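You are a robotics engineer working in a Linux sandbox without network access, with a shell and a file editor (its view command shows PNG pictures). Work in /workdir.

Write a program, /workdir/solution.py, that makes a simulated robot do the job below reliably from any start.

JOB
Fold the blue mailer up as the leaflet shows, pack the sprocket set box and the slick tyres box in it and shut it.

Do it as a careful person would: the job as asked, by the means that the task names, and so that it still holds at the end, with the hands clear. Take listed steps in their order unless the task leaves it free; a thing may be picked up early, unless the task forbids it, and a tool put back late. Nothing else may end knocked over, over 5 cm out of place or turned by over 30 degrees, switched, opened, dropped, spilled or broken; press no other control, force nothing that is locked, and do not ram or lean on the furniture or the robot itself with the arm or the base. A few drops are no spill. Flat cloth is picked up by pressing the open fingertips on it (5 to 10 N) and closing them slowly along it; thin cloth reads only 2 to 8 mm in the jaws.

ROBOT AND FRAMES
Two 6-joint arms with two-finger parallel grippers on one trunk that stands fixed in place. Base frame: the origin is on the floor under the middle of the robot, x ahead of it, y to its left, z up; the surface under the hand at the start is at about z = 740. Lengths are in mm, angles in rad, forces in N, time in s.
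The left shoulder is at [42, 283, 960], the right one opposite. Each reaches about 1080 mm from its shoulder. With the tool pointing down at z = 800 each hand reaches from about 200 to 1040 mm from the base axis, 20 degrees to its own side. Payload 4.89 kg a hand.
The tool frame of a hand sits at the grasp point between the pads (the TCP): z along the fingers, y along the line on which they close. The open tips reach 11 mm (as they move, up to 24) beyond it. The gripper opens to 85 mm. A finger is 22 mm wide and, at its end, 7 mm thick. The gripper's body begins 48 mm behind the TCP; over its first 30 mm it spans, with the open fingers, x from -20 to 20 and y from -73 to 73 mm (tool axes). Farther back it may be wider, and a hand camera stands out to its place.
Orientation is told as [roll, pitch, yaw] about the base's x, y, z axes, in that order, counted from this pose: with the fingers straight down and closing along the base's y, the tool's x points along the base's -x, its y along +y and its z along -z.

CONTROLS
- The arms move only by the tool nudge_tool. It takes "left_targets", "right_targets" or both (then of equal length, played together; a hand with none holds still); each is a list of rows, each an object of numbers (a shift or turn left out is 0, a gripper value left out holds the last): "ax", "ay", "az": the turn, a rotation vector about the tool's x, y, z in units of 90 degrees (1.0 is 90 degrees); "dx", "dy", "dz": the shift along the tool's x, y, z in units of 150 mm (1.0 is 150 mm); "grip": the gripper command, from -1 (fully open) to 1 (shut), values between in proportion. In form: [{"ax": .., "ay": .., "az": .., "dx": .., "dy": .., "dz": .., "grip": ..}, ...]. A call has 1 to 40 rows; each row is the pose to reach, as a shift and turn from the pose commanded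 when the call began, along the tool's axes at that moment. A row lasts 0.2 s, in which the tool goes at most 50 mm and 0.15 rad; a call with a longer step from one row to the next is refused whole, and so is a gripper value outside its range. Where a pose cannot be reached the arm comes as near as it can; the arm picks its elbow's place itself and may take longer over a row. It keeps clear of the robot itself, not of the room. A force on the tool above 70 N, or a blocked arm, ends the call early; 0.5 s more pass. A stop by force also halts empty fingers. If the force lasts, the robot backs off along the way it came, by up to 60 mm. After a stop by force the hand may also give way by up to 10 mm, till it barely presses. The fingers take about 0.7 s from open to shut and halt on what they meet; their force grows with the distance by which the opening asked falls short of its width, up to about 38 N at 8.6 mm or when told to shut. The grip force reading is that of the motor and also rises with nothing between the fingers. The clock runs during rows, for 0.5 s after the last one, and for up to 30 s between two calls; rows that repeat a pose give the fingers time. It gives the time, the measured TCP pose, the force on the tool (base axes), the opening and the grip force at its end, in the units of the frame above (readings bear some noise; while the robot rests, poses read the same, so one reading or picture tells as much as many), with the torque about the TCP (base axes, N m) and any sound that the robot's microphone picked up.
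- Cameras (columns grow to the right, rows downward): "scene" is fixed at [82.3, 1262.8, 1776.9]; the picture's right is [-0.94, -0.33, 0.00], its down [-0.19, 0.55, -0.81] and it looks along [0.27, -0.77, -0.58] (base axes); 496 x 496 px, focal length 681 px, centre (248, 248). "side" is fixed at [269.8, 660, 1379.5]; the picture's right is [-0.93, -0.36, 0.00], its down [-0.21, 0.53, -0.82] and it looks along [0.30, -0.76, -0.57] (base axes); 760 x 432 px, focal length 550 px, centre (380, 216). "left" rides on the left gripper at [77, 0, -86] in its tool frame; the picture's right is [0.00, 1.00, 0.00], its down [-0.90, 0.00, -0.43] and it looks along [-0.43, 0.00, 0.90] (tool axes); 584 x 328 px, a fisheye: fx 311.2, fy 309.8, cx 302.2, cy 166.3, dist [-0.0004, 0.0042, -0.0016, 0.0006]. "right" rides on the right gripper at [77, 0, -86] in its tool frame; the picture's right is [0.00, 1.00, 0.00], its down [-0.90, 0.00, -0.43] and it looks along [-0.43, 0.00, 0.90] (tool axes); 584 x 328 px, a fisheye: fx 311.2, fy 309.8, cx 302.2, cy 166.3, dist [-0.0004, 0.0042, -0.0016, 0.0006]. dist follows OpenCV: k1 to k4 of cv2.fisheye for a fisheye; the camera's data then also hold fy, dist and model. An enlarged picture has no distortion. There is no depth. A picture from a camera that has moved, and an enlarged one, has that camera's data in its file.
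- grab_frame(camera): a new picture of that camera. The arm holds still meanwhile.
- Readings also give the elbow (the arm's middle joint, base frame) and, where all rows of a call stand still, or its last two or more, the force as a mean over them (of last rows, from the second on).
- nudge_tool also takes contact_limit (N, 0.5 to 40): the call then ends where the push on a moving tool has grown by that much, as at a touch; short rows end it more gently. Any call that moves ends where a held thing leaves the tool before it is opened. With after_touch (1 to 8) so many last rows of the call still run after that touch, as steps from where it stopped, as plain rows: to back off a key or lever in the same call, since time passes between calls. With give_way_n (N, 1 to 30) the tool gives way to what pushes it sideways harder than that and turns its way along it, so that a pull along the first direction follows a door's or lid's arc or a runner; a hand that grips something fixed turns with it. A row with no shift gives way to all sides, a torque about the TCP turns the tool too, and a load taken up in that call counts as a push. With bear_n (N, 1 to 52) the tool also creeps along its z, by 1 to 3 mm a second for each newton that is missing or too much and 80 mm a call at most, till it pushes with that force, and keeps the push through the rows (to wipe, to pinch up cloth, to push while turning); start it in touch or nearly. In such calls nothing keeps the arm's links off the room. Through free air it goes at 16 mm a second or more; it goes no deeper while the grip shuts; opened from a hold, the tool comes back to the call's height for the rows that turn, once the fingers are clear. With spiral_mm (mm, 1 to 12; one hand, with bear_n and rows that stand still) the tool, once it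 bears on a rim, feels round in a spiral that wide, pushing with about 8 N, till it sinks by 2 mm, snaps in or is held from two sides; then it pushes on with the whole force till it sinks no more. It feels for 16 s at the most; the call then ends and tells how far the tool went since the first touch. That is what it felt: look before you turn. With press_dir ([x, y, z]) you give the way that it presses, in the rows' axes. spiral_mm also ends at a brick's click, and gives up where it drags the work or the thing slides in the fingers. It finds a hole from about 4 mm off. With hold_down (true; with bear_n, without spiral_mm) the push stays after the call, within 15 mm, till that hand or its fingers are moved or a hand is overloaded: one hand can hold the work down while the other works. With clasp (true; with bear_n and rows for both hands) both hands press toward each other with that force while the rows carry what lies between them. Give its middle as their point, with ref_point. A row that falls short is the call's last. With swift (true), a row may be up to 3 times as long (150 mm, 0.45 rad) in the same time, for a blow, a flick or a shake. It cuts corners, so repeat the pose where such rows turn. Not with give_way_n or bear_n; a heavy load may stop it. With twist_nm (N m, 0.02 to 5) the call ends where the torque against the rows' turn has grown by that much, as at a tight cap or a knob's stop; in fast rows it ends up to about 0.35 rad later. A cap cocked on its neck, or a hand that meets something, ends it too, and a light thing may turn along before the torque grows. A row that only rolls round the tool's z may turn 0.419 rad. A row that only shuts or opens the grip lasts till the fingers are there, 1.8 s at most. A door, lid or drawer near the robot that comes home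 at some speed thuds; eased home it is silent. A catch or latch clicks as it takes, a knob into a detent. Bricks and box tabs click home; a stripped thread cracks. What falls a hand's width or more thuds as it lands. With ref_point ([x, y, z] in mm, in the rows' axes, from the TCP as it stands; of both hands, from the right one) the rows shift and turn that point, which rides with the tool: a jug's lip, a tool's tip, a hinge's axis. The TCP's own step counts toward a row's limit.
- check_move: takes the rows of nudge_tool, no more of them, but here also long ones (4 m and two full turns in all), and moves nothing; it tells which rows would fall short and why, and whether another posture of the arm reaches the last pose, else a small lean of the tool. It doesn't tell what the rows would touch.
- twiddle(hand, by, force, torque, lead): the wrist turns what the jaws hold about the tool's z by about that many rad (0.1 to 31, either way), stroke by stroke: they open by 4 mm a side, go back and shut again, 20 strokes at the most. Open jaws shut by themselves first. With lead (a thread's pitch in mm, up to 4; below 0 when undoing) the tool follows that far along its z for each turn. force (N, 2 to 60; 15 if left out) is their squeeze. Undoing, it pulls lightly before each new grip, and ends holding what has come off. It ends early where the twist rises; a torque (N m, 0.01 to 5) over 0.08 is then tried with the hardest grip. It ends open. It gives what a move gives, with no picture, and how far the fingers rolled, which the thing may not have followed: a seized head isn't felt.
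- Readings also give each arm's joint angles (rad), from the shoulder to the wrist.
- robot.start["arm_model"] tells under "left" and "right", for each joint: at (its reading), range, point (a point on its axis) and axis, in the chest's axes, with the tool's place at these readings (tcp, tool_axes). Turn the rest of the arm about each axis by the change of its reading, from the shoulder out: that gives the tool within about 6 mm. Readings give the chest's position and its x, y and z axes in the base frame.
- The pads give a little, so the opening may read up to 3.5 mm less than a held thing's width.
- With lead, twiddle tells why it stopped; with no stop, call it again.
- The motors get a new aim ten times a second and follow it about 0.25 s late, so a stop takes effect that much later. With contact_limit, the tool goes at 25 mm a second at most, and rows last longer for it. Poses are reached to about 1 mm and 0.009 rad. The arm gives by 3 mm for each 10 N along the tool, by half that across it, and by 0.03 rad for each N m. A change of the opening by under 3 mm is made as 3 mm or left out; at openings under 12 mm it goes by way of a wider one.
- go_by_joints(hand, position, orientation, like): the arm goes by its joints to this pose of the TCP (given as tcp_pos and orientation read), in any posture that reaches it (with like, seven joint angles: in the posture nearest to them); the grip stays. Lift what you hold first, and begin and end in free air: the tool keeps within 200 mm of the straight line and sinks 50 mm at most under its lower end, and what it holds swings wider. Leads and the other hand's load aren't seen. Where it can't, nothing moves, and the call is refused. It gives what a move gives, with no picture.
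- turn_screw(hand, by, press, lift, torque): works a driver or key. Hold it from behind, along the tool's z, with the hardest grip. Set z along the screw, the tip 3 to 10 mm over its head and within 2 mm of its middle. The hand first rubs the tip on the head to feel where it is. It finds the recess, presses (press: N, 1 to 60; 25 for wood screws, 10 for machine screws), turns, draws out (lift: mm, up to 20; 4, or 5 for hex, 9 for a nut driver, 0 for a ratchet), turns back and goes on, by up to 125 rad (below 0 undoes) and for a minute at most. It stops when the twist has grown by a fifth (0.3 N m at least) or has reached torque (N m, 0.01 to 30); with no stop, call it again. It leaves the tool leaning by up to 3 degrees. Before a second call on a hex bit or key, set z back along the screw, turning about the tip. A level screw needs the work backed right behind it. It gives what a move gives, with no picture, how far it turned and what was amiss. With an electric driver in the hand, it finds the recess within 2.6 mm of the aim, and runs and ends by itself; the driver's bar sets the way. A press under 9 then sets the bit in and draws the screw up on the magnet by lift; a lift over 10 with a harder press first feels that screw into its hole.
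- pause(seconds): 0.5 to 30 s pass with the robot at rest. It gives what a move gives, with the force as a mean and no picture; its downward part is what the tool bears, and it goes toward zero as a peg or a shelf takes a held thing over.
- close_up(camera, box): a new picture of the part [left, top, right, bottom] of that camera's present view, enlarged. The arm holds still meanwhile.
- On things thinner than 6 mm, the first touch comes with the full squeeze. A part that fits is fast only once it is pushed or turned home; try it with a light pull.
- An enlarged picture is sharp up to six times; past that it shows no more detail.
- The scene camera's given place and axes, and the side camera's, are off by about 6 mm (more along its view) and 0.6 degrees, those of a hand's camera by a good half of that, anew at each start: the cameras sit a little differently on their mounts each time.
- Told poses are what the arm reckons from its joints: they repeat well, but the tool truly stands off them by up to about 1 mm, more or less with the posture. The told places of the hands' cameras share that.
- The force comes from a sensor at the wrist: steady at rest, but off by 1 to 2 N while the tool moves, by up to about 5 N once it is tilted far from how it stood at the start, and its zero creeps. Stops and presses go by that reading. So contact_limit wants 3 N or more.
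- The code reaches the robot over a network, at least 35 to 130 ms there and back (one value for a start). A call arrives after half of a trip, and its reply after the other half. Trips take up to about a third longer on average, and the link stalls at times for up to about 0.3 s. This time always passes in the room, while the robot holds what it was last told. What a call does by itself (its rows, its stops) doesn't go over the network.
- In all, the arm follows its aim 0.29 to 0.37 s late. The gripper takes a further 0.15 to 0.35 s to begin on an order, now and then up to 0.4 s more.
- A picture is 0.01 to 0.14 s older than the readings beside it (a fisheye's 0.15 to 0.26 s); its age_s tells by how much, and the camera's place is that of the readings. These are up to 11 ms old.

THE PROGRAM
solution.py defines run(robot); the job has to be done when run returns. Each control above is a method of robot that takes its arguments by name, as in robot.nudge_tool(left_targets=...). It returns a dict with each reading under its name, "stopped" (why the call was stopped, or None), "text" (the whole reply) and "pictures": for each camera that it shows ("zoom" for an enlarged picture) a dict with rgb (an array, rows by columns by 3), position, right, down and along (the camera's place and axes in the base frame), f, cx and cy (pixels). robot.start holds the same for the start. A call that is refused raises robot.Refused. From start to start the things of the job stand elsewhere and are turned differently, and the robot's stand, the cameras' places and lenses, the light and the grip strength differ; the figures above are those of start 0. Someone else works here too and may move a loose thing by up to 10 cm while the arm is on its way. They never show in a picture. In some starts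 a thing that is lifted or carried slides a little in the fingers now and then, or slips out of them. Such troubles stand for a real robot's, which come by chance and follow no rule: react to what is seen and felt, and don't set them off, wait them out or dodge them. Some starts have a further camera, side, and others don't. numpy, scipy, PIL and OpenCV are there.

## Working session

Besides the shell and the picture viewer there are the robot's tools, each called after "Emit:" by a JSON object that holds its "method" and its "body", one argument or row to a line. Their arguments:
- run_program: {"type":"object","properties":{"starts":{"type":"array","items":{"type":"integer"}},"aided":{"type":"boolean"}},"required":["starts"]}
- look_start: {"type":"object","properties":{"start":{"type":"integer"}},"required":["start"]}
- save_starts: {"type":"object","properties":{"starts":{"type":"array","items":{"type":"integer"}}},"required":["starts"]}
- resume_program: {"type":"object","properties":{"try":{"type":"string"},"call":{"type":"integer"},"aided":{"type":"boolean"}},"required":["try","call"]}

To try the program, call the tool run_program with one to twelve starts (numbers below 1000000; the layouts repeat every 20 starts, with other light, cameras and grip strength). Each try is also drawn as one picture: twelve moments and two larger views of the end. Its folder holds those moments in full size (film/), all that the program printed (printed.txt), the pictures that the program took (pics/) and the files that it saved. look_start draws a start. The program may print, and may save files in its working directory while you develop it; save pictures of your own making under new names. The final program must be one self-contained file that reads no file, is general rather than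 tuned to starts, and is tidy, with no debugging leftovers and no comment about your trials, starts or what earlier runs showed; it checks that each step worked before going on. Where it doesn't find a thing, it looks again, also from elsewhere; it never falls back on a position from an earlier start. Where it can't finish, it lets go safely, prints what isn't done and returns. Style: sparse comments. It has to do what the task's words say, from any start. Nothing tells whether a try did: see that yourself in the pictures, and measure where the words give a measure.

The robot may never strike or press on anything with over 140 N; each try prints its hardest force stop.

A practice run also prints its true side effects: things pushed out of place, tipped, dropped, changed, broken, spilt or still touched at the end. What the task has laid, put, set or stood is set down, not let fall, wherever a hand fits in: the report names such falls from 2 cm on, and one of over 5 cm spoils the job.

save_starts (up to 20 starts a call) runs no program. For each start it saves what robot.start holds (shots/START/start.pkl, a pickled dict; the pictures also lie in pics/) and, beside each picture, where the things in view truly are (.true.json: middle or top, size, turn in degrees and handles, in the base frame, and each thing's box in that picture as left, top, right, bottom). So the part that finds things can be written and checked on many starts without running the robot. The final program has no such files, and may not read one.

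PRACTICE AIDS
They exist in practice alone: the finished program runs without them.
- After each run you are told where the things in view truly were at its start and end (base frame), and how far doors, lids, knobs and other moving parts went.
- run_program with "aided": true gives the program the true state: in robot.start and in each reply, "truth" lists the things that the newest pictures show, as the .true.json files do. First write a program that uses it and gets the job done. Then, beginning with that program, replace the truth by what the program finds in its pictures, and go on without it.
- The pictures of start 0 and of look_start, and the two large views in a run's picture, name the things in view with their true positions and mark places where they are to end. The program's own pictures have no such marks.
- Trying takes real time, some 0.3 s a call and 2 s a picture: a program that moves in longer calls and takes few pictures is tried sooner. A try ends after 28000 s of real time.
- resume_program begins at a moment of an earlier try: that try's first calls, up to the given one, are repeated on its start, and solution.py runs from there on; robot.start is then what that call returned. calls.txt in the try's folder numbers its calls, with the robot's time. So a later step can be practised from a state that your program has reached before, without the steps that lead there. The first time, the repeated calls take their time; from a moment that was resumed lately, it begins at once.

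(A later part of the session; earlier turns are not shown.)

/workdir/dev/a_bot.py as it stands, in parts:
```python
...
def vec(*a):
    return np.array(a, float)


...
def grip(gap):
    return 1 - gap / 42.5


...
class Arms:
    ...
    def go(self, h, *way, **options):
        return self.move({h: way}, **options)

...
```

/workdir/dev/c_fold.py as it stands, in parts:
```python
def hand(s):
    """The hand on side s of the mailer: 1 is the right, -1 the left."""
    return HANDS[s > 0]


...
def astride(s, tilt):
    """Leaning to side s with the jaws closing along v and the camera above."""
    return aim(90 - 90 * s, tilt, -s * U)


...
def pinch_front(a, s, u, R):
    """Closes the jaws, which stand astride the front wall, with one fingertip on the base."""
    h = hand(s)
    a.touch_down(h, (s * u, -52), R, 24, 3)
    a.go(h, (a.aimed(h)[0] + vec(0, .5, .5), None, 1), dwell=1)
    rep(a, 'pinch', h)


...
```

```bash
cd /workdir && cat dev/c_fold.py dev/e5.py dev/z_dbg.py
```

```text
def hand(s):
    """The hand on side s of the mailer: 1 is the right, -1 the left."""
    return HANDS[s > 0]


def lean(s, tilt):
    return aim(90 - 90 * s, tilt)


def astride(s, tilt):
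    """Leaning to side s with the jaws closing along v and the camera above."""
    return aim(90 - 90 * s, tilt, -s * U)


def on_panel(hinge, out, angle, radius, R, gap=0, clear=0):
    """Way point with a fingertip on the outer face of a panel that is raised by angle."""
    c, s = cs(angle)
    n = out * s - W * c
    return hinge + (out * c + W * s) * radius + n * (1.5 + clear) + corner(R, n, gap), R, grip(gap)


def holding_side(a):
    """The side to which a hand leans most easily, as the blank lies."""
    turned = a.pose[2] + 90
    if abs(turned) > 75:
        return -int(np.sign(turned))
    return min((-1, 1), key=lambda s: abs(np.linalg.norm((a.origin + a.axes[:, 0] * 255 * s)[:2] - (60, -420 * s)) - 500))


def front_wall(a, s):
    hold, h, R = hand(s), hand(-s), lean(s, 0)
    leaning = aim(90 - 90 * s, 48, V if abs(a.pose[2] + 90) > 90 else -V)

    def at(angle, radius, u=52, sink=0):
        c, t = cs(angle)
        return vec(s * u, -62.5 - radius * c - 1.5 * t, floor + 1.5 + radius * t - 1.5 * c - sink), R
    a.go(h, (vec(-s * 60, -150, 260), R, 1))
    a.move({hold: [(vec(s * 70, 22, 130), leaning, 1), (vec(s * 62, 22, 40),)], h: [(vec(0, -150, 140),), (vec(s * 52, -135, 40),)]})
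    a.press(hold, (s * 62, 22), leaning)
    floor = a.touch_down(h, (s * 52, -133), R) + .3
    a.go(h, at(0, 67), at(0, 67), step=6)
    a.go(h, (None,), dwell=1.6, bear_n=13, press_dir=list(V @ R))
    rep(a, 'bear', h, hold)
    radius = -62.5 - a.aimed(h)[0][1] if not FAKE else 56
    a.go(h, *[at(d, radius - d * .02) for d in (1, 3, 6, 12, 24, 36, 48)], step=4, dwell=3)
    rep(a, 'a48', h)
    a.go(h, at(48, 74), at(26, 76, 45), at(24, 74, 40, 12), step=15)
    rep(a, 'off', h); need(a, 'front wall', 18)
    a.go(h, at(27, 62.5, 40, 12), at(45, 62.5, 35, 13), at(65, 62.5, 28, 14), at(90, 62.5, 15, 14), at(115, 48, -5), at(148, 48, -20), step=11)
    a.pause(5)
    rep(a, 'over', h, hold)
    a.go(h, at(115, 48, -20), at(90, 50, -20), at(65, 57, -20), (vec(-s * 20, -110, 110),), step=30)
    rep(a, 'rel')
    a.lift_off(hold, 110)
    a.go(h, (vec(-s * 130, -110, 170),))


def carry(a, h, tilt, lift, pose=None):
    """Way point that tips the pinched blank about its front crease, lifts it and takes it to a pose."""
    tip, R = a.aimed(h)
    pose = a.pose if pose is None else pose
    foot, tip_up, turn = vec(0, -51.5, 0), rot(U, tilt), rot(W, pose[2] - a.pose[2])
    shift = (vec(pose[0], pose[1], TABLE_Z) - a.origin) @ a.axes
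    return turn @ (tip_up @ (tip - foot) + foot) + shift + W * lift, turn @ tip_up @ R


def park(a, s):
    a.go(hand(s), (vec(s * 300, 60, 200), lean(s, 15)))


def pinch_front(a, s, u, R):
    """Closes the jaws, which stand astride the front wall, with one fingertip on the base."""
    h = hand(s)
    a.touch_down(h, (s * u, -52), R, 24, 3)
    a.go(h, (a.aimed(h)[0] + vec(0, .5, .5), None, 1), dwell=1)
    rep(a, 'pinch', h)


def bear_down(a, h):
    a.go(h, (a.aimed(h)[0] - W * 4,))


def take_front(a, s):
    h, R = hand(s), astride(s, 25)
    a.go(h, (vec(s * 60, -58, 110), R, grip(34)), (vec(s * 22, -57, 85),), (vec(s * 22, -56, 40),))
    pinch_front(a, s, 22, R)
    bear_down(a, h)


def leave_front(a, s):
    h = hand(s)
    tip, R = a.aimed(h)
    a.go(h, (tip + W * 3.5,), (None, None, grip(28)), dwell=.6)
    a.go(h, (tip + vec(0, -4, 10),), (tip + vec(0, -4, 85),), (vec(s * 190, -60, 110), lean(s, 20)))


def square_up(a, s, goal):
    """Carries the blank to the goal by its front wall and lays its lid on a finger of the hand on side s."""
    h, other, start = hand(-s), hand(s), a.pose
    a.set_frame(goal)
    park(a, s)
    a.set_frame(start)
    R = astride(-s, 0)
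    a.go(h, (vec(0, -58, 125), aim(0, 0, s * U - V)), (vec(0, -58, 85), R, grip(34)), (vec(0, -56, 40),))
    pinch_front(a, -s, 0, R)
    up = [carry(a, h, 12, 20), carry(a, h, 26, 160)]
    over = [carry(a, h, 26, 160, start + (goal - start) * f) for f in (.25, .5, .75, 1)]
    down = [carry(a, h, 26, 70, goal), carry(a, h, 12, 10, goal), carry(a, h, 0, -4, goal)]
    a.go(h, *up, step=25, carrying=True); rep(a, 'up', h)
    a.go(h, *over, step=30, turn=.1, carrying=True); rep(a, 'turned', h)
    a.set_frame(goal)
    R = aim(90 - s * 82, 50)
    a.go(other, (vec(s * 240, 225, 60), R, 1), (vec(s * 100, 236, 15),), (vec(s * 54, 236, 15),)); rep(a, 'under', other)
    a.set_frame(start)
    a.go(h, *down, step=16, turn=.08, carrying=True)
    a.set_frame(goal); rep(a, 'down', *HANDS)


def back_wall(a, s):
    h, hold = hand(s), hand(-s)

    def at(angle, radius, u, az, tilt, clear=0):
        return on_panel(vec(s * u, 51.5, 1.5), V, angle, radius, aim(90 - s * (90 - az), tilt), clear=clear)
    a.go(h, at(25, 180, 52, 4, 55, 8), step=18); rep(a, 'a25', *HANDS)
    a.go(h, at(40, 175, 55, 10, 62, 6), at(52, 165, 60, 22, 68, 2), step=22)
    rep(a, 'a52', *HANDS); need(a, 'back wall', 20)
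    a.go(h, at(57, 130, 66, 25, 68), at(64, 100, 66, 28, 66), at(76, 85, 64, 30, 60), at(90, 76, 62, 28, 54), step=22, dwell=2)
    rep(a, 'a90', *HANDS)
    a.go(h, at(76, 85, 64, 30, 60), at(64, 100, 66, 28, 66), at(52, 120, 66, 26, 68), step=25)
    rep(a, 'back', *HANDS)
    a.go(hold, (a.aimed(hold)[0] + W * 5,), (None, None, grip(24)), dwell=.6)
    a.go(hold, (vec(-s * 25, -53, 18), astride(-s, 28)), (vec(-s * 68, -53, 22), astride(-s, 57)))
    rep(a, 'swung', hold)
    pinch_front(a, -s, 68, astride(-s, 57))
    bear_down(a, hold)
    a.go(h, at(64, 100, 66, 28, 66), at(76, 85, 64, 30, 60), at(90, 76, 62, 28, 54), step=22)
    rep(a, 'a90', *HANDS)
    a.go(h, at(108, 66, 58, 20, 46), at(125, 58, 55, 8, 40), at(147, 54, 52, 0, 36), step=14)
    a.pause(6)
    rep(a, 'a144', *HANDS); snap(a)
    a.go(h, at(125, 58, 55, 8, 40), at(105, 66, 58, 20, 46), at(86, 76, 64, 28, 54), at(68, 80, 70, 30, 62),
         (vec(s * 150, 105, 90), aim(90 - s * 75, 55)), (vec(s * 210, 60, 110), lean(s, 45)), step=25)
    rep(a, 'rel')


def ear(a, s, k, wall, over=160):
    """Folds in the ear on side s of the front (k = -1) or back (k = 1) wall."""
    h = hand(s)
    R, z = (lean(s, 50), 20) if k > 0 else (lean(s, 8), 33)
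    cw, sw = cs(wall)
    inward = vec(0, -k * sw, cw)

    def at(angle):
        c, t = cs(angle)
        n = s * U * t - inward * c
        p = vec(s * 80, k * (51.5 + z * cw), 0) + (s * U * c + inward * t) * 34 + n * 1.5 + corner(R, n)
        return (vec(p[0], p[1], z),)
    v = at(-24)[0][1]
    a.go(h, (vec(s * 160, v, 60), R, 1), (vec(s * 140, v, z + 4),), at(-24), step=35)
    a.go(h, *map(at, (0, 25, 50, 75, 100, 125, 145, over)), step=12, dwell=4.4)
    rep(a, 'ear', *HANDS)
    a.go(h, at(130), at(100), at(75), (vec(s * 112, k * 12, z + 2),), (vec(s * 160, k * 12, 50),), step=25)
    rep(a, 'rel')


def outer_wall(a, s):
    """The holding hand tips the blank, so that the hand on side s gets under its side wall."""
    h, hold, out = hand(s), hand(-s), s * U
    rest = a.aimed(hold)
    pivot, tip_up = -out * 213, rot(V, -s * 8)

    def at(angle, tilt, gap=0):
        return on_panel(vec(s * 83.2, 0, 1.5), out, angle, 106, aim(90 - s * 75, tilt), gap)
    R = aim(90 - s * 75, 45)
    a.move({hold: [(tip_up @ (rest[0] - pivot) + pivot + W * 4, tip_up @ rest[1])], h: [(vec(s * 245, 0, 60), R, 1)]}, step=20, carrying=True)
    rep(a, 'tip', hold)
    a.go(h, (vec(s * 238, 0, 14),), (vec(s * 190, 0, 14),), step=20)
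    a.go(hold, rest, step=8, turn=.05, carrying=True); rep(a, 'down', *HANDS)
    a.go(h, at(15, 45), at(30, 45), at(45, 40), step=16); rep(a, 'a45', *HANDS)
    a.go(h, at(60, 30), at(75, 20), at(92, 8), step=16); rep(a, 'a92', *HANDS)


def roll(a, s):
    h = hand(s)

    def over(inner, outer, z):
        gap = outer - inner
        return vec(s * (inner + outer) / 2, 0, z - short(gap)), lean(s, 0), grip(gap)
    a.go(h, over(94, 94, 112), over(90, 150, 112), step=8)
    a.go(h, over(70, 130, 112), over(52, 112, 100), over(41, 101, 84), over(36, 96, 66), step=12); rep(a, 'r90', h)
    a.go(h, over(35, 94, 56), over(37, 86.5, 46), over(40, 86, 30), step=7); rep(a, 'down', h)
    a.go(h, over(48, 86, 22), over(57, 86, 18), over(66, 86, 16), over(71, 85.5, 16), step=3); rep(a, 'g14', h)
    p = over(75, 85, 16)[0]
    a.go(h, (p, None, 1), dwell=.6); rep(a, 'shut', h)
    a.go(h, (p, None, grip(26)), dwell=.6); rep(a, 'open', h)
    a.go(h, (p + W * 65,), (vec(s * 78, 0, 80), None, 1), step=25); rep(a, 'away', h)
    a.touch_down(h, (s * 78, 0), lean(s, 0), top=66); rep(a, 'top', h)
    a.go(h, (None,), dwell=1, bear_n=12); rep(a, 'seat', h)
    a.go(h, (a.at(h) + W * 30,)); rep(a, 'off', h); snap(a)
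def run(robot):
    a = Arms(robot); upd(robot.start); tframe(a)
    try:
        front_wall(a, holding_side(a)); tframe(a)
        s = -1 if a.pose[2] > -90 else 1
        square_up(a, s, vec(a.pose[0] - (25 if a.pose[0] > 450 else 0), -s * 40, -90))
        back_wall(a, s)
        ear(a, s, -1, 90); ear(a, s, 1, 83); snap(a)
        leave_front(a, -s); take_front(a, s)
        ear(a, -s, -1, 90); ear(a, -s, 1, 83); snap(a)
        outer_wall(a, -s); roll(a, -s); park(a, -s)
        leave_front(a, s); take_front(a, -s)
        outer_wall(a, s); roll(a, s); park(a, s)
        leave_front(a, -s); rep(a, 'end')
    except Trouble as e: print('Trouble', e)


import time, builtins
np.set_printoptions(precision=1, suppress=True, linewidth=200)
LOG = open('log.txt', 'w'); T0 = time.time(); TRUTH = {}; NC = [0]
def print(*a):
    LOG.write(' '.join(str(x) for x in a) + '\n'); LOG.flush()
def upd(r):
    for t in r.get('truth', []) or []: TRUTH[t['name'].replace('blue mailer ', '')] = t
_call = Arms.call
def call(self, name, **k):
    r = _call(self, name, **k); upd(r); NC[0] += 1
    x = [l for l in r['text'].split('\n') if not l.startswith(('stops so far', 'time_s', 'left_', 'right_', 'chest', 'left joints', 'right joints')) and 'as much as was asked' not in l and l.strip()]
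    if x and name not in ('close_up', 'grab_frame'): print('   !', NC[0], str(x)[:230])
    return r
Arms.call = call
def ang():
    ks = ['front wall', 'back wall', 'lid', 'tuck flap'] + [a + ' ' + b for a in ('left', 'right') for b in ('front ear', 'back ear', 'outer wall', 'wall top', 'inner wall', 'lid wing')]
    ab = lambda k: ''.join(w[0] for w in k.split()).upper(); o = []
    for k in ks:
        if k in TRUTH and abs(TRUTH[k]['now'] - LAST.get(k, 0)) > .9: o.append(f"{ab(k)}{TRUTH[k]['now']:.0f}"); LAST[k] = TRUTH[k]['now']
    return ' '.join(o)
LAST = {}
def rep(a, tag, *hs):
    m = TRUTH.get('blue mailer'); t = f"{tag} #{NC[0]} t{a.read['time_s']:.0f}"
    for h in hs: t += f" {h[0].upper()}{a.at(h)} F{a.force(h)}" + (f" g{a.gap(h):.1f}" if a.gap(h) > 1 else '')
    if m: t += f" M{((np.array(m['centre']) - a.origin) @ a.axes).round().astype(int)} {m['yaw'] - a.pose[2]:.0f} {m['tilt']} | " + ang()
    print(' '.join(t.replace('[ ', '[').replace('[ ', '[').split()))
def tframe(a):
    m = TRUTH['blue mailer']; a.set_frame((*m['centre'][:2], (m['yaw'] + 270) % 360 - 270))
def need(a, k, lo):
    if k in TRUTH and TRUTH[k]['now'] < lo: rep(a, 'FAIL'); raise Trouble(k)
CAMS = {}
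def snap(a, cam='side', c=(0, 0, 60), size=380):
    if cam not in CAMS: CAMS[cam] = a.robot.start.get('pictures', {}).get(cam) or a.call('grab_frame', camera=cam)['pictures'][cam]
    d = CAMS[cam]; q = a.origin + a.axes @ vec(*c) - d['position']; z = q @ d['along']
    x = q @ d['right'] / z * d['f'] + d['cx']; y = q @ d['down'] / z * d['f'] + d['cy']; r = size / 2 / z * d['f']
    H, Wd = d['rgb'].shape[:2]; r = min(r, H / 2); x = np.clip(x, r, Wd - r); y = np.clip(y, r, H - r)
    return a.call('close_up', camera=cam, box=[int(x - r), int(y - r), int(x + r), int(y + r)])
def state(*a, **k): pass
FAKE = None
```

```bash
cd /workdir && cat dev/fake.py dev/geo.py dev/mk.sh dev/last.sh dev/sheet.py
```

```text
"""python3 dev/fake.py starts... : kinematic dry run of solution.py; prints worst margins between rep() calls"""
import sys, json, glob, pickle, builtins, os
sys.path.insert(0, '/workdir/dev')
from geo import *
from multiprocessing import Pool
def truth(i):
    T = {}
    for f in glob.glob(f'/workdir/shots/{i}/pics/*.true.json'):
        d = json.load(open(f)); d = d if isinstance(d, list) else d.get('things', d)
        for t in d: T[t['name']] = t
    return T
D = np.diag([-1., 1., -1.])
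class Fake:
    Refused = RuntimeError
    def __init__(s, i):
        s.start = pickle.load(open(f'/workdir/shots/{i}/start.pkl', 'rb')); s.T = truth(i); s.start['truth'] = [s.T[k] for k in ('blue mailer', 'sprocket set box', 'slick tyres box')]
        s.AM = s.start['arm_model']; s.q = {h: np.array(s.AM[h]['at'], float) for h in ('left', 'right')}; s.t = 0
        s.pose = {h: (np.array(s.start[h + '_tcp_pos'], float), Rot.from_euler('xyz', s.start[h + '_orientation']).as_matrix() @ D) for h in s.q}
        s.g = {h: -1. for h in s.q}; s.worst = {}; s.state = None; s.a = None; s.n = 0
        c = s.T['blue mailer']['centre']
        s.env = {'table': box((c[0] + 300, 0, 730), (500, 900, 10)), 'leaf': np.array([(c[0] + 275 + v, c[1] + u, 740 + z) for u in (-330, 330) for v, z in ((0, 0), (140, 265), (193, 0))]), 'pole': cyl((0, 0, 700), (0, 0, 1500), 30)}
        for k in ('sprocket set box', 'slick tyres box'): s.env[k[:5]] = box(s.T[k]['centre'], np.array(s.T[k]['size']) / 2, rt((0, 0, 1), s.T[k]['yaw']))
    def note(s, k, v, what=''):
        if k not in s.worst or v < s.worst[k][0]: s.worst[k] = (v, what)
    def parts(s, h):
        p, R = s.pose[h]; P = {k: v @ R.T + p for k, v in hand((1 - s.g[h]) * 42.5).items()}; P.update(links(s.AM[h], s.q[h])); return P
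    def check(s, hs):
        P = {h: s.parts(h) for h in s.q}
        for d, k, l in nearest(P['left'], P['right'], 30)[:1]: s.note('LR', d, f'{k}/{l}')
        for h in hs:
            E = s.env
            for d, k, l in nearest({k: v for k, v in P[h].items() if k[:3] != 'pad'}, {'table': E['table']}, 6)[:1]: s.note(h[0] + 'T', d, k)
            for d, k, l in nearest(P[h], {k: v for k, v in E.items() if k != 'table'}, 15)[:1]: s.note(h[0] + 'E', d, f'{k}/{l}')
            if s.state is not None:
                M = {k: v @ s.a.axes.T + s.a.origin for k, v in mailer(**s.state[0]).items() if k not in s.state[1]}
                for d, k, l in nearest({k: v for k, v in P[h].items()}, M, 6, skip=[('pad', x) for x in s.state[2]])[:1]: s.note(h[0] + 'M', d, f'{k}/{l}')
    def reply(s, stop=None):
        r = {'stopped': stop, 'text': '', 'time_s': s.t, 'truth': []}
        for h, (p, R) in s.pose.items():
            r.update({h + '_tcp_pos': p.copy(), h + '_orientation': Rot.from_matrix(R @ D).as_euler('xyz'), h + '_ft_force': [0, 0, 0], h + '_torque': [0, 0, 0], h + '_finger_gap': max((1 - s.g[h]) * 42.5, 0), h + '_finger_force': 0})
        return r
    def pause(s, seconds): s.t += seconds; return s.reply()
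    def nudge_tool(s, left_targets=None, right_targets=None, **o):
        rows = {h: r for h, r in (('left', left_targets), ('right', right_targets)) if r}; p0 = dict(s.pose); n = len(list(rows.values())[0]); stop = None
        assert 1 <= n <= 40 and all(len(r) == n for r in rows.values())
        if 'contact_limit' in o and n > 2: n -= 2; stop = 'as much as was asked'
        for k in range(n):
            moved = []
            for h, r in rows.items():
                r = r[k]; p, R = p0[h]; p = p + R @ A(r['dx'], r['dy'], r['dz']) * 150; R = R @ Rot.from_rotvec(A(r['ax'], r['ay'], r['az']) * np.pi / 2).as_matrix()
                dp, dr = np.linalg.norm(p - s.pose[h][0]), Rot.from_matrix(R.T @ s.pose[h][1]).magnitude()
                if dp > 50 or dr > .15: s.note('ROW', -dp, f'{dr:.2f}')
                if dp + dr > 1e-3 or s.g[h] != r['grip']: moved.append(h)
                q, e = ik(s.AM[h], p, R, s.q[h]); s.q[h] = q; s.pose[h] = p, R; s.g[h] = r['grip']
                rg = np.array(s.AM[h]['range']); mg = np.minimum(q - rg[:, 0], rg[:, 1] - q); mg[2] = 9
                if mg.min() < .25: s.note(h[0] + 'J', round(mg.min(), 2), f'q{mg.argmin()}')
                if e > 1: s.note(h[0] + 'IK', -round(e))
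                if abs(np.sin(q[5])) < .3: s.note(h[0] + 'S', round(abs(np.sin(q[5])), 2))
                if q[3] < .45: s.note(h[0] + 'el', round(q[3], 2))
            s.t += .2
            if moved: s.check(moved)
        s.t += .7
        return s.reply(stop)
def one(i):
    os.chdir('/workdir/tmp'); F = Fake(i); G = {}; exec(open('/workdir/solution.py').read(), G); out = []
    def rep(a, tag, *h):
        F.a = a
        if F.worst: out.append(f'{tag}: ' + ' '.join(f'{k}{v}{"(" + w + ")" if w else ""}' for k, (v, w) in F.worst.items()))
        F.worst = {}
    def state(a, st=None, skip=(), touch=()): F.a = a; F.state = None if st is None else (st, skip, touch)
    tf = G['tframe']; first = [1]
    def tframe(a):
        if first: first.pop(); tf(a)
    G.update(rep=rep, snap=lambda *a, **k: None, need=lambda *a: None, print=lambda *a: out.append(' '.join(map(str, a))), state=state, tframe=tframe, FAKE=F)
    G['run'](F)
    return f'== {i} t{F.t:.0f} ' + '; '.join(out)
if __name__ == '__main__':
    with Pool(min(os.cpu_count(), len(sys.argv) - 1)) as p:
        for o in p.imap(one, [int(x) for x in sys.argv[1:]]): print(o, flush=True)
import numpy as np, cv2, pickle
from scipy.spatial.transform import Rotation as Rot
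A=lambda *a: np.array(a,float)
def rt(axis,deg): a=np.array(axis,float); return Rot.from_rotvec(a/np.linalg.norm(a)*np.radians(deg)).as_matrix()
def box(c,h,R=np.eye(3)): return np.array([np.array(c,float)+R@(np.array(h)*[i,j,k]) for i in(-1,1) for j in(-1,1) for k in(-1,1)])
def cyl(a,b,r,n=12):
    a=np.array(a,float);b=np.array(b,float);d=(b-a)/np.linalg.norm(b-a);e=np.cross(d,[.3,.5,.81]);e/=np.linalg.norm(e);f=np.cross(d,e)
    ring=np.array([r*(np.cos(t)*e+np.sin(t)*f) for t in np.arange(n)*2*np.pi/n]); return np.vstack([a+ring,b+ring])
def slab(yz,hx,r=0):
    o=[(0,0)] if r==0 else [(r*np.cos(t),r*np.sin(t)) for t in np.arange(8)*np.pi/4]
    return np.array([(x,y+a,z+b) for y,z in yz for a,b in o for x in(-hx,hx)])
def hand(gap):
    """convex parts in the tool frame"""
    y=gap/2-5.65; z=np.sqrt(57.5**2-y*y); J=A(13.2+y,-77.5+z); tip=z-33.1; K=J+A(18,-6.5)
    t=0.8*(85.3-gap)/85.3; D=A(30.6+31.5*np.cos(t)+3.76*np.sin(t),-83.5+31.5*np.sin(t)-3.76*np.cos(t))
    P={}
    for s,n in((1,'+'),(-1,'-')):
        m=A(1,s,1)
        P['pad'+n]=slab([(gap/2,tip),(gap/2+7.3,tip),(gap/2,tip-37.5),(gap/2+7.3,tip-37.5)],11)*m
        P['fol'+n]=np.vstack([slab([J,K],13.5,5.5),slab([(gap/2+7.3,tip-30),(gap/2+3,tip-37)],9)])*m
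        P['spr'+n]=slab([J,(13.2,-77.5)],19.5,5.5)*m
        P['cou'+n]=slab([K,D],13,6)*m
        P['drv'+n]=slab([D,(30.6,-83.5)],12,7)*m
    P['palm']=np.vstack([box((0,0,-77),(20,38,8)),cyl((0,0,-90),(0,0,-94),37)])
    P['body']=cyl((0,0,-92),(0,0,-142),38)
    P['ft']=cyl((0,0,-142),(0,0,-190),39)
    P['cam']=box((82,0,-97),(12,12,12),rt((0,1,0),-25.5))
    P['stalk']=cyl((35,0,-119),(75,0,-100),6)
    P['plug']=box((-45,0,-103),(8,14,15))
    return P
def arm(model,q):
    """joint points and tool pose for joint angles q (7)"""
    pts=np.array(model['point'],float); ax=np.array(model['axis'],float); tcp=np.array(model['tcp'],float); T=np.array(model['tool_axes'],float).T
    for i in range(7):
        if i==2: continue
        R=Rot.from_rotvec(ax[i]*(q[i]-model['at'][i])).as_matrix(); o=pts[i].copy()
        pts[i+1:]=(pts[i+1:]-o)@R.T+o; ax[i+1:]=ax[i+1:]@R.T; tcp=R@(tcp-o)+o; T=R@T
    return pts+[0,0,960],ax,tcp+[0,0,960],T
def ik(model,p,R,q):
    q=np.array(q,float)
    for _ in range(60):
        pts,ax,t,T=arm(model,q); e=np.r_[p-t,200*Rot.from_matrix(R@T.T).as_rotvec()]
        if np.abs(e).max()<.05: break
        J=np.array([np.r_[np.cross(ax[i],t-pts[i]),200*ax[i]] for i in range(7)]).T
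        d=J.T@np.linalg.solve(J@J.T+25*np.eye(6),e); q+=d*min(1,.3/np.abs(d).max())
    return q,np.abs(e).max()
def links(model,q):
    p,ax,t,T=arm(model,q); h=-T[:,2]; wc=t+h*242; m=(p[5]-wc)/100; n=(p[4]-p[5])/127
    return {'w3':cyl(wc-h*60,wc+h*58,42),'w2':cyl(wc,p[5]+m*58,42),'w1':cyl(p[5],p[4]+n*55,42),'fore':cyl(p[4],p[3],46),'elbow':cyl(p[3]+n*65,p[3]-n*190,60)}
def poly(pts): return np.array([(u,v,z) for u,v in pts for z in(0,3)],float)
def rect(u0,u1,v0,v1): return [(u0,v0),(u1,v0),(u1,v1),(u0,v1)]
def mailer(**a):
    P={}; I=(np.eye(3),np.zeros(3))
    def hinge(par,piv,axis,deg):
        R=rt(axis,deg); o=A(piv[0],piv[1],1.5); return par[0]@R,par[0]@(o-R@o)+par[1]
    def add(n,T,pts): P[n]=poly(pts)@T[0].T+T[1]
    g=lambda k:a.get(k,0)
    add('base',I,rect(-83,83,-51.5,51.5))
    F=hinge(I,(0,-51.5),(-1,0,0),g('FW')); add('FW',F,rect(-80.5,80.5,-114,-51.5))
    B=hinge(I,(0,51.5),(1,0,0),g('BW')); add('BW',B,rect(-80.5,80.5,51.5,114.5))
    L=hinge(B,(0,114.5),(1,0,0),g('L')); add('L',L,rect(-72,72,114.5,214))
    T=hinge(L,(0,214),(1,0,0),g('TF')); add('TF',T,[(-67,214),(67,214),(67,250),(61,264),(47,270),(-47,270),(-61,264),(-67,250)])
    for s,n in((1,'R'),(-1,'L')):
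        m=lambda pts,k=1:[(s*u,k*v) for u,v in pts]; ax=(0,-s,0)
        ear=[(80,54.5),(123,54.5),(127,59),(127,96),(102,111),(80,112)]
        add(n+'FE',hinge(F,(s*80,0),ax,g(n+'FE')),m(ear,-1)); add(n+'BE',hinge(B,(s*80,0),ax,g(n+'BE')),m(ear))
        add(n+'LW',hinge(L,(s*72,0),ax,g(n+'LW')),m([(72,117),(82,119),(95,126),(110,140),(125,159),(125,188),(72,207)]))
        O=hinge(I,(s*83.2,0),ax,g(n+'OW')); add(n+'OW',O,m(rect(83.2,146.3,-53,53)))
        Tp=hinge(O,(s*146.3,0),ax,g(n+'WT')); add(n+'WT',Tp,m(rect(146.3,153,-49,49)))
        add(n+'IW',hinge(Tp,(s*153,0),ax,g(n+'IW')),m([(153,-49),(213.7,-45.5),(217,-9),(217,9),(213.7,45.5),(153,49)]))
    return P
def dist(a,b,it=40):
    """GJK-like (Frank-Wolfe/Gilbert) distance of two convex point sets; <=0.3 means touching"""
    x=a.mean(0)-b.mean(0); lo=0
    for _ in range(it):
        n=np.linalg.norm(x)
        if n<.2: return 0.
        s=a[np.argmin(a@x)]-b[np.argmax(b@x)]; lo=max(lo,s@x/n)
        if n-lo<.3: break
        d=s-x; x=x+d*np.clip(-(x@d)/(d@d),0,1)
    return lo
def nearest(P,Q,lim=25,skip=()):
    out=[]
    for k,a in P.items():
        for l,b in Q.items():
            if np.max(np.maximum(a.min(0)-b.max(0),b.min(0)-a.max(0)))>lim or (k[:3],l) in skip: continue
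            d=dist(a,b,150)
            if d<lim: out.append((round(d),k,l))
    return sorted(out)
def draw(parts,az,el,c=(0,0,80),s=1.4,size=560):
    from scipy.spatial import ConvexHull
    R=rt((1,0,0),el-90)@rt((0,0,1),-az); im=np.full((size,size,3),235,np.uint8); zb=np.full((size,size),-1e9)
    for v,col in parts:
        q=(v-c)@R.T; H=ConvexHull(q,qhull_options='QJ'); xy=np.c_[size/2+q[:,0]*s,size/2-q[:,1]*s]
        for f,e in zip(H.simplices,H.equations):
            if e[2]<=1e-3: continue
            m=np.zeros((size,size),np.uint8); cv2.fillConvexPoly(m,np.round(xy[f]).astype(np.int32),1); yy,xx=np.nonzero(m)
            z=np.clip(-(e[0]*(xx-size/2)/s+e[1]*(size/2-yy)/s+e[3])/e[2],q[f,2].min(),q[f,2].max()); k=z>zb[yy,xx]; zb[yy[k],xx[k]]=z[k]
            im[yy[k],xx[k]]=np.array(col)*(.45+.55*max(0,e[:3]@A(.35,.5,.79)))
    return im

def placed(tip,R,gap=0):
    o=np.array(tip,float)-R[:,2]*24
    return {k:v@R.T+o for k,v in hand(gap).items()}
TABLE={'table':box((0,0,-10),(600,600,10))}
#!/bin/bash
cd /workdir; cat "$@" > solution.py; python3 -m py_compile solution.py && echo built; date
#!/bin/bash
date; d=$(ls -d /workdir/runs/* | tail -1); echo $d; cat $d/log.txt
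import sys,glob,cv2,numpy as np,os
d=sorted(glob.glob('/workdir/runs/*'))[-1] if len(sys.argv)<2 or sys.argv[1]=='-' else glob.glob('/workdir/runs/'+sys.argv[1]+'*')[0]
f=[x for x in sorted(glob.glob(d+'/pics/*.png')) if not os.path.basename(x).startswith('000_')]
if len(sys.argv)>2: f=eval('f['+sys.argv[2]+']')
S=int(sys.argv[3]) if len(sys.argv)>3 else 480
C=max(1,min(len(f),1920//S))
ims=[]
for x in f:
    im=cv2.imread(x); k=S/max(im.shape[:2]); im=cv2.resize(im,None,fx=k,fy=k,interpolation=cv2.INTER_AREA)
    im=(255*(im/255.)**0.75).astype(np.uint8)
    o=np.zeros((S,S,3),np.uint8); o[:im.shape[0],:im.shape[1]]=im[:S,:S]; cv2.putText(o,os.path.basename(x)[:-4],(4,16),0,.55,(0,255,255),2); ims.append(o)
while len(ims)%C: ims.append(ims[0]*0)
cv2.imwrite('/workdir/tmp/sheet.png',np.vstack([np.hstack(ims[i:i+C]) for i in range(0,len(ims),C)])); print(d,len(f))
```

```bash
cd /workdir && python3 - <<'E'
s=open('dev/c_fold.py').read()
s=s.replace("""    h, R = hand(s), astride(s, 25)
    a.go(h, (vec(s * 60, -58, 110), R, grip(34)), (vec(s * 22, -57, 85),), (vec(s * 22, -56, 40),))
    pinch_front(a, s, 22, R)""","""    h, R = hand(s), astride(s, 32)
    a.go(h, (vec(s * 65, -58, 110), R, grip(34)), (vec(s * 26, -57, 85),), (vec(s * 26, -56, 40),))
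    pinch_front(a, s, 26, R)""")
open('dev/c_fold.py','w').write(s)
E
dev/mk.sh dev/a_bot.py dev/z_dbg.py dev/c_fold.py dev/e5.py && time python3 dev/fake.py 12 13
```

```text
built
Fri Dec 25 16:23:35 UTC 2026
== 12 t235 under: lE9(plug/leaf); swung: rJ0.23(q3); pinch: rJ0.23(q3); a90: rJ0.24(q3); ear: lJ0.22(q3); ear: lE13(drv+/sproc); pinch: rJ0.19(q3) lJ0.16(q3); ear: LR19(cam/drv+); tip: lJ0.21(q3); down: rE11(cou-/slick) lJ0.22(q3); r90: LR28(cam/cou+); down: LR26(cam/cou+); pinch: lJ0.23(q3); tip: lJ0.24(q3); r90: LR28(cou-/cam); down: LR26(cou-/cam)
== 13 t233 ear: LR19(cam/drv+); r90: LR28(cam/cou+); down: LR26(cam/cou+); r90: LR28(cou-/cam); down: LR26(cou-/cam)
real	0m6.176s
user	0m11.710s
sys	0m0.064s
```

Emit:
{"method": "run_program", "body": {
  "starts": [13],
  "aided": true
}}

```text
start 13: the program ran to its end; ended at 66 s after 27 calls; force stops 0; side effects: spares mailer is still touched; spares mailer front is still touched; spares mailer lid is still touched; picture: runs/023_start13/film.png
truly, at the start (base frame, mm): blue mailer middle [451.0, -15.0, 741.0], turned -83.0 degrees; sprocket set box middle [577.0, 275.0, 749.0], turned 129.0 degrees; blue mailer inside top [455.0, -14.0, 743.0], turned -83.0 degrees; slick tyres box middle [509.0, -392.0, 749.0], turned 1.0 degrees; blue mailer right inner wall middle [474.0, -197.0, 741.0], turned to -0.0 degrees (shut 90.0, open 0.0); blue mailer right wall top middle [469.0, -163.0, 741.0], turned to -0.0 degrees (shut 90.0, open 0.0); blue mailer right back ear middle [544.0, -106.0, 741.0], turned to 0.0 degrees (shut 90.0, open 0.0); blue mailer left lid wing middle [602.0, 100.0, 741.0], turned to 0.0 degrees (shut 90.0, open 0.0); blue mailer right outer wall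 middle [465.0, -129.0, 741.0], turned to -0.0 degrees (shut 90.0, open 0.0); blue mailer right lid wing middle [626.0, -88.0, 741.0], turned to 0.0 degrees (shut 90.0, open 0.0); blue mailer left back ear middle [519.0, 97.0, 741.0], turned to 0.0 degrees (shut 90.0, open 0.0); blue mailer right front ear middle [383.0, -127.0, 741.0], turned to -0.0 degrees (shut 90.0, open 0.0); blue mailer tuck flap middle [691.0, 16.0, 741.0], turned to -0.0 degrees (shut 90.0, open 0.0); blue mailer left inner wall middle [428.0, 168.0, 741.0], turned to -0.0 degrees (shut 90.0, open 0.0); blue mailer left wall top middle [432.0, 134.0, 741.0], turned to -0.0 degrees (shut 90.0, open 0.0); blue mailer lid middle [614.0, 6.0, 741.0], turned to -0.0 degrees (shut 90.0, open 0.0)
truly, at the end (base frame, mm): blue mailer middle [423.0, 39.0, 757.0], turned -90.0 degrees; sprocket set box middle [577.0, 275.0, 749.0], turned 129.0 degrees; blue mailer inside top [427.0, 39.0, 759.0], turned -90.0 degrees; slick tyres box middle [509.0, -392.0, 749.0], turned 1.0 degrees; blue mailer front wall middle [374.0, 40.0, 773.0], turned to 106.6 degrees (shut 90.0, open 0.0); blue mailer left lid wing middle [559.0, 134.0, 845.0], turned to 0.0 degrees (shut 90.0, open 0.0); blue mailer tuck flap middle [612.0, 38.0, 901.0], turned to 0.2 degrees (shut 90.0, open 0.0); blue mailer lid middle [559.0, 39.0, 845.0], turned to 11.5 degrees (shut 90.0, open 0.0); blue mailer left front ear middle [374.0, 142.0, 772.0], turned to -0.3 degrees (shut 90.0, open 0.0); blue mailer right front ear middle [373.0, -63.0, 771.0], turned to -0.5 degrees (shut 90.0, open 0.0); blue mailer left outer wall middle [424.0, 154.0, 758.0], turned to 2.2 degrees (shut 90.0, open 0.0); blue mailer right outer wall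 middle [422.0, -76.0, 758.0], turned to 2.3 degrees (shut 90.0, open 0.0); blue mailer back wall middle [499.0, 39.0, 790.0], turned to 17.7 degrees (shut 90.0, open 0.0); blue mailer left back ear middle [498.0, 141.0, 789.0], turned to 0.0 degrees (shut 90.0, open 0.0); blue mailer left wall top middle [424.0, 189.0, 759.0], turned to -0.0 degrees (shut 90.0, open 0.0); blue mailer right wall top middle [422.0, -110.0, 759.0], turned to -0.0 degrees (shut 90.0, open 0.0)
truly, parts that move: blue mailer right inner wall turns from 90 (shut) to 0 (open) degrees: -0 at the start, -0 to -0 on the way, -0 at the end; blue mailer right wall top turns from 90 (shut) to 0 (open) degrees: -0 at the start, -0 to -0 on the way, -0 at the end; blue mailer right back ear turns from 90 (shut) to 0 (open) degrees: 0 at the start, 0 to 0.1 on the way, 0.1 at the end; blue mailer left lid wing turns from 90 (shut) to 0 (open) degrees: 0 at the start, 0 to 0 on the way, 0 at the end; blue mailer right outer wall turns from 90 (shut) to 0 (open) degrees: -0 at the start, -0 to 2.3 on the way, 2.3 at the end; blue mailer right lid wing turns from 90 (shut) to 0 (open) degrees: 0 at the start, 0 to 0 on the way, 0 at the end; blue mailer left back ear turns from 90 (shut) to 0 (open) degrees: 0 at the start, 0 to 0 on the way, 0 at the end; blue mailer right front ear turns from 90 (shut) to 0 (open) degrees: -0 at the start, -13.1 to -0 on the way, -0.5 at the end
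```

```bash
cd /workdir && dev/last.sh
```

```text
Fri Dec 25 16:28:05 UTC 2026
/workdir/runs/023_start13
bear #9 t16 L[52.1 -123.9 -0.1] F[0.7 -12.2 2.3] R[61.8 23.6 6.9] F[0.2 -2.8 35.5] M[-1 2 1] 0 0 |
a48 #10 t23 L[52.5 -105.1 44.4] F[-2.3 -11.4 6.7] M[0 3 1] 0 0 | FW45
off #11 t25 L[40.7 -129.8 18.2] F[-0.3 0.2 0.4] M[0 3 1] 0 0 | FW21
over #13 t34 L[-17.6 -23.2 31.1] F[4.3 -5.1 7.1] R[62. 24.7 6.8] F[-0.5 0.8 34.9] M[-1 4 1] -1 0 | FW141 LFE-13 RFE-13
rel #14 t36 M[-1 4 1] -1 0 | FW82 LFE-0 RFE-0
pinch #21 t52 R[-0.2 -54.1 3.5] F[0.1 -1.2 -0.4] g2.9 M[1 -3 2] 0 0 | FW90
up #22 t55 R[0.1 -55.5 161.9] F[0.7 -0.5 -0.7] g2.9 M[1 -6 147] 0 15 | FW50
turned #23 t56 R[-62.2 -73.8 162.2] F[0.5 -1.5 -0.4] g2.9 M[-56 -24 147] -6 15 |
under #24 t59 L[-52.9 236.6 15.8] F[0.2 0.3 1.3] M[1 -5 147] 0 15 |
down #25 t63 L[-52.8 236.5 16. ] F[-0.2 0.6 1.1] R[-0.7 -53.9 3.8] F[2.3 -2.8 11.3] g3.2 M[1 -3 7] 0 6 | FW96 BW3 L2 LOW1 ROW1
a25 #26 t64 L[-54.4 230.4 63.5] F[-0.1 0.6 0.4] R[-0.8 -54. 3.8] F[1.2 -2.1 9. ] g3.2 M[1 -4 12] 0 11 | FW101 BW6 L4
a52 #27 t66 L[-59.1 167.2 122. ] F[-0.1 3.7 0.5] R[-0.9 -54.1 3.8] F[1.6 -3.8 9.7] g3.2 M[1 -6 17] 0 17 | FW107 BW18 L12 LOW2 ROW2
FAIL #27 t66 M[1 -6 17] 0 17 |
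Trouble back wall
```

```bash
cd /workdir && cat runs/022*/log.txt; ls runs/022* runs/023*; cat runs/023*/calls.txt | cut -c1-150 | tail -12
```

```text
bear #9 t17 L[51.4 -122.9 0.1] F[-0.6 -12.3 1.5] R[62.6 24.3 6.6] F[-4.7 1.8 36.1] M[1 3 1] 0 0 |
a48 #10 t23 L[52.1 -104.4 44.7] F[-2.8 -11.3 6.7] M[1 3 1] 0 0 | FW45
off #11 t25 L[40.6 -130.3 18.3] F[-0.1 -0.5 -0.2] M[1 3 1] 0 0 | FW21
over #13 t35 L[-18.3 -23.4 31. ] F[4.6 -5.2 6.1] R[63. 24.9 6.6] F[-4.2 3.9 35.6] M[2 4 1] -1 0 | FW141 LFE-12 RFE-12
rel #14 t37 M[2 4 1] -1 0 | FW82 LFE-0 RFE-0
pinch #19 t48 L[1. -52.6 14.1] F[-0.1 -0.2 0.7] g2.8 M[0 1 2] 0 0 |
up #20 t51 L[0.3 -56.8 187.5] F[0.2 -0.5 -1.2] g2.8 M[0 -1 162] 0 15 | FW49
turned #21 t54 L[-7.4 -77.5 187.8] F[-0.9 0.6 -1.1] g2.8 M[34 -41 163] -49 15 |
under #22 t57 R[55.6 231.3 15. ] F[-0.5 1.1 1.4] M[-1 -1 163] 0 15 |
down #24 t61 L[0.1 -52.5 14.2] F[-0.4 0.7 1.1] g3.2 R[55.8 231.2 14.9] F[-0.2 0.6 1.2] M[-1 1 8] 0 7 | FW88 BW1
free #26 t70 L[-68.5 -57.1 110.4] F[-0. -0.5 -0.4] g34.0 M[-4 0 2] 3 0 | FW82 BW0
take #31 t79 L[-68.3 -50.3 12.4] F[0.1 -1.8 9.6] g3.2 M[-1 2 2] 0 0 | FW90 LFE1 LBE1
a25 #32 t80 L[-68.3 -50.3 12.4] F[-0.1 -1.5 9.2] g2.8 R[55.8 226.8 62.3] F[0. 1.2 1.4] M[-1 2 2] 0 0 |
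a52 #33 t82 L[-68.4 -50.3 12.4] F[0.4 -1.6 9.4] g2.8 R[59.8 163.3 121.5] F[-0.3 2. 1.8] M[-1 2 2] 0 0 |
a76 #34 t84 L[-68.4 -50.3 12.4] F[0.2 -1.2 9.7] g2.8 R[63.7 80.8 74.8] F[-0.6 1.5 2.1] M[-1 2 2] 0 0 |
a144 #35 t91 L[-68.4 -50.3 12.4] F[-0.4 -1.6 9.6] g2.8 R[45.4 16.1 36.7] F[0. 0.6 0.6] M[-1 2 2] 0 0 |
rel #37 t95 M[-1 2 2] 0 0 |
ear #39 t106 L[-68.5 -50.3 12.3] F[-2.8 -1. 10.2] g3.2 R[55.4 -30. 32.1] F[-0.3 0.6 0.1] M[0 1 2] -1 0 | LFE-0 RFE163
rel #40 t108 M[0 1 2] 0 0 | RFE94
ear #42 t119 L[-68.2 -50.2 12.3] F[-1.9 -1.3 9.4] g2.8 R[51.6 27.7 19.2] F[-0.3 0.6 0.7] M[0 1 2] 0 0 |
rel #43 t122 M[0 1 2] 0 0 |
tip #45 t123 L[-71.1 -50.1 33.3] F[-0.5 -1.3 -0.7] g2.8 M[-2 1 29] 0 8 | FW86 LOW2
down #47 t127 L[-68.7 -50.4 12.1] F[-3.6 -1.9 7.5] g2.8 R[189.6 -3.2 12.9] F[0.9 1.6 1. ] M[-1 1 2] 0 0 | FW90 LOW1 RBE1 ROW12 RWT10 RIW10
a45 #48 t129 L[-68.6 -50.4 12. ] F[-0.9 -2.6 9.7] g2.8 R[164.4 -1.8 69.9] F[0. 0.6 -0.5] M[-1 1 2] 0 0 | ROW41 RWT8 RIW8
a92 #49 t131 L[-68.5 -50.4 12. ] F[-0.7 -2.6 10.2] g2.8 R[88.2 -4. 105.3] F[-0.5 -0.3 -0.4] M[-1 1 2] 0 0 | ROW88 RWT5 RIW5
open #50 t133 R[119.4 -3.3 106.4] F[0.1 -0.1 0.2] g60.0 M[-1 2 2] 0 0 |
r45 #51 t134 R[81.6 -3.7 94.2] F[0.8 1. 0.6] g60.0 M[-1 2 2] 0 0 | ROW90 RWT33 RIW14
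r90 #52 t136 R[66. -2.9 60.8] F[0.4 -0.2 1.4] g60.0 M[-1 2 1] 0 0 | RWT78
down #54 t137 R[61.5 -3. 43.3] F[-0.2 -0.5 2.2] g49.9 M[-1 2 1] 0 0 | ROW89 RWT99 RIW16
down #55 t140 R[62.6 -2.9 27.4] F[-1.1 0.3 1.7] g47.6 M[-1 2 2] 0 0 | RFE92 RIW35
   ! 57 ['stopped in row 5 (right hand): the held thing left the tool; the commanded pose is now the measured one']
g30 #58 t143 R[71.6 0.1 17.6] F[-2.1 -1.7 0.5] g29.2 M[-1 2 2] 0 0 | RFE91 RIW60
g14 #59 t145 R[76. 0. 18.5] F[-6.7 -1.1 4.1] g18.4 M[0 2 2] 0 0 | RFE89 RWT79 RIW90
shut #60 t147 R[79.7 0.5 18.3] F[-2.8 -2. 5.6] g9.2 M[-1 2 1] 0 0 | ROW90 RWT71 RIW109
open #62 t150 R[79.4 0.3 18.3] F[-0.7 0. 0. ] g26.5 M[-1 2 2] 0 0 | RWT79 RIW100
away #63 t151 R[80.2 -0.4 106.4] F[-0.8 -1.1 -0.2] g26.5 M[-1 2 2] 0 0 |
runs/022_start12:
calls.txt
film
film.png
log.txt
pics
printed.txt
solution.py

runs/023_start13:
calls.txt
film
film.png
log.txt
pics
printed.txt
solution.py
16 40.2 s nudge_tool
17 42.5 s nudge_tool
18 46.9 s nudge_tool
19 48.5 s nudge_tool
20 49.9 s nudge_tool
21 52.3 s nudge_tool
22 54.6 s nudge_tool
23 56.2 s nudge_tool
24 59.4 s nudge_tool
25 62.7 s nudge_tool
26 64.1 s nudge_tool
27 65.8 s nudge_tool
```

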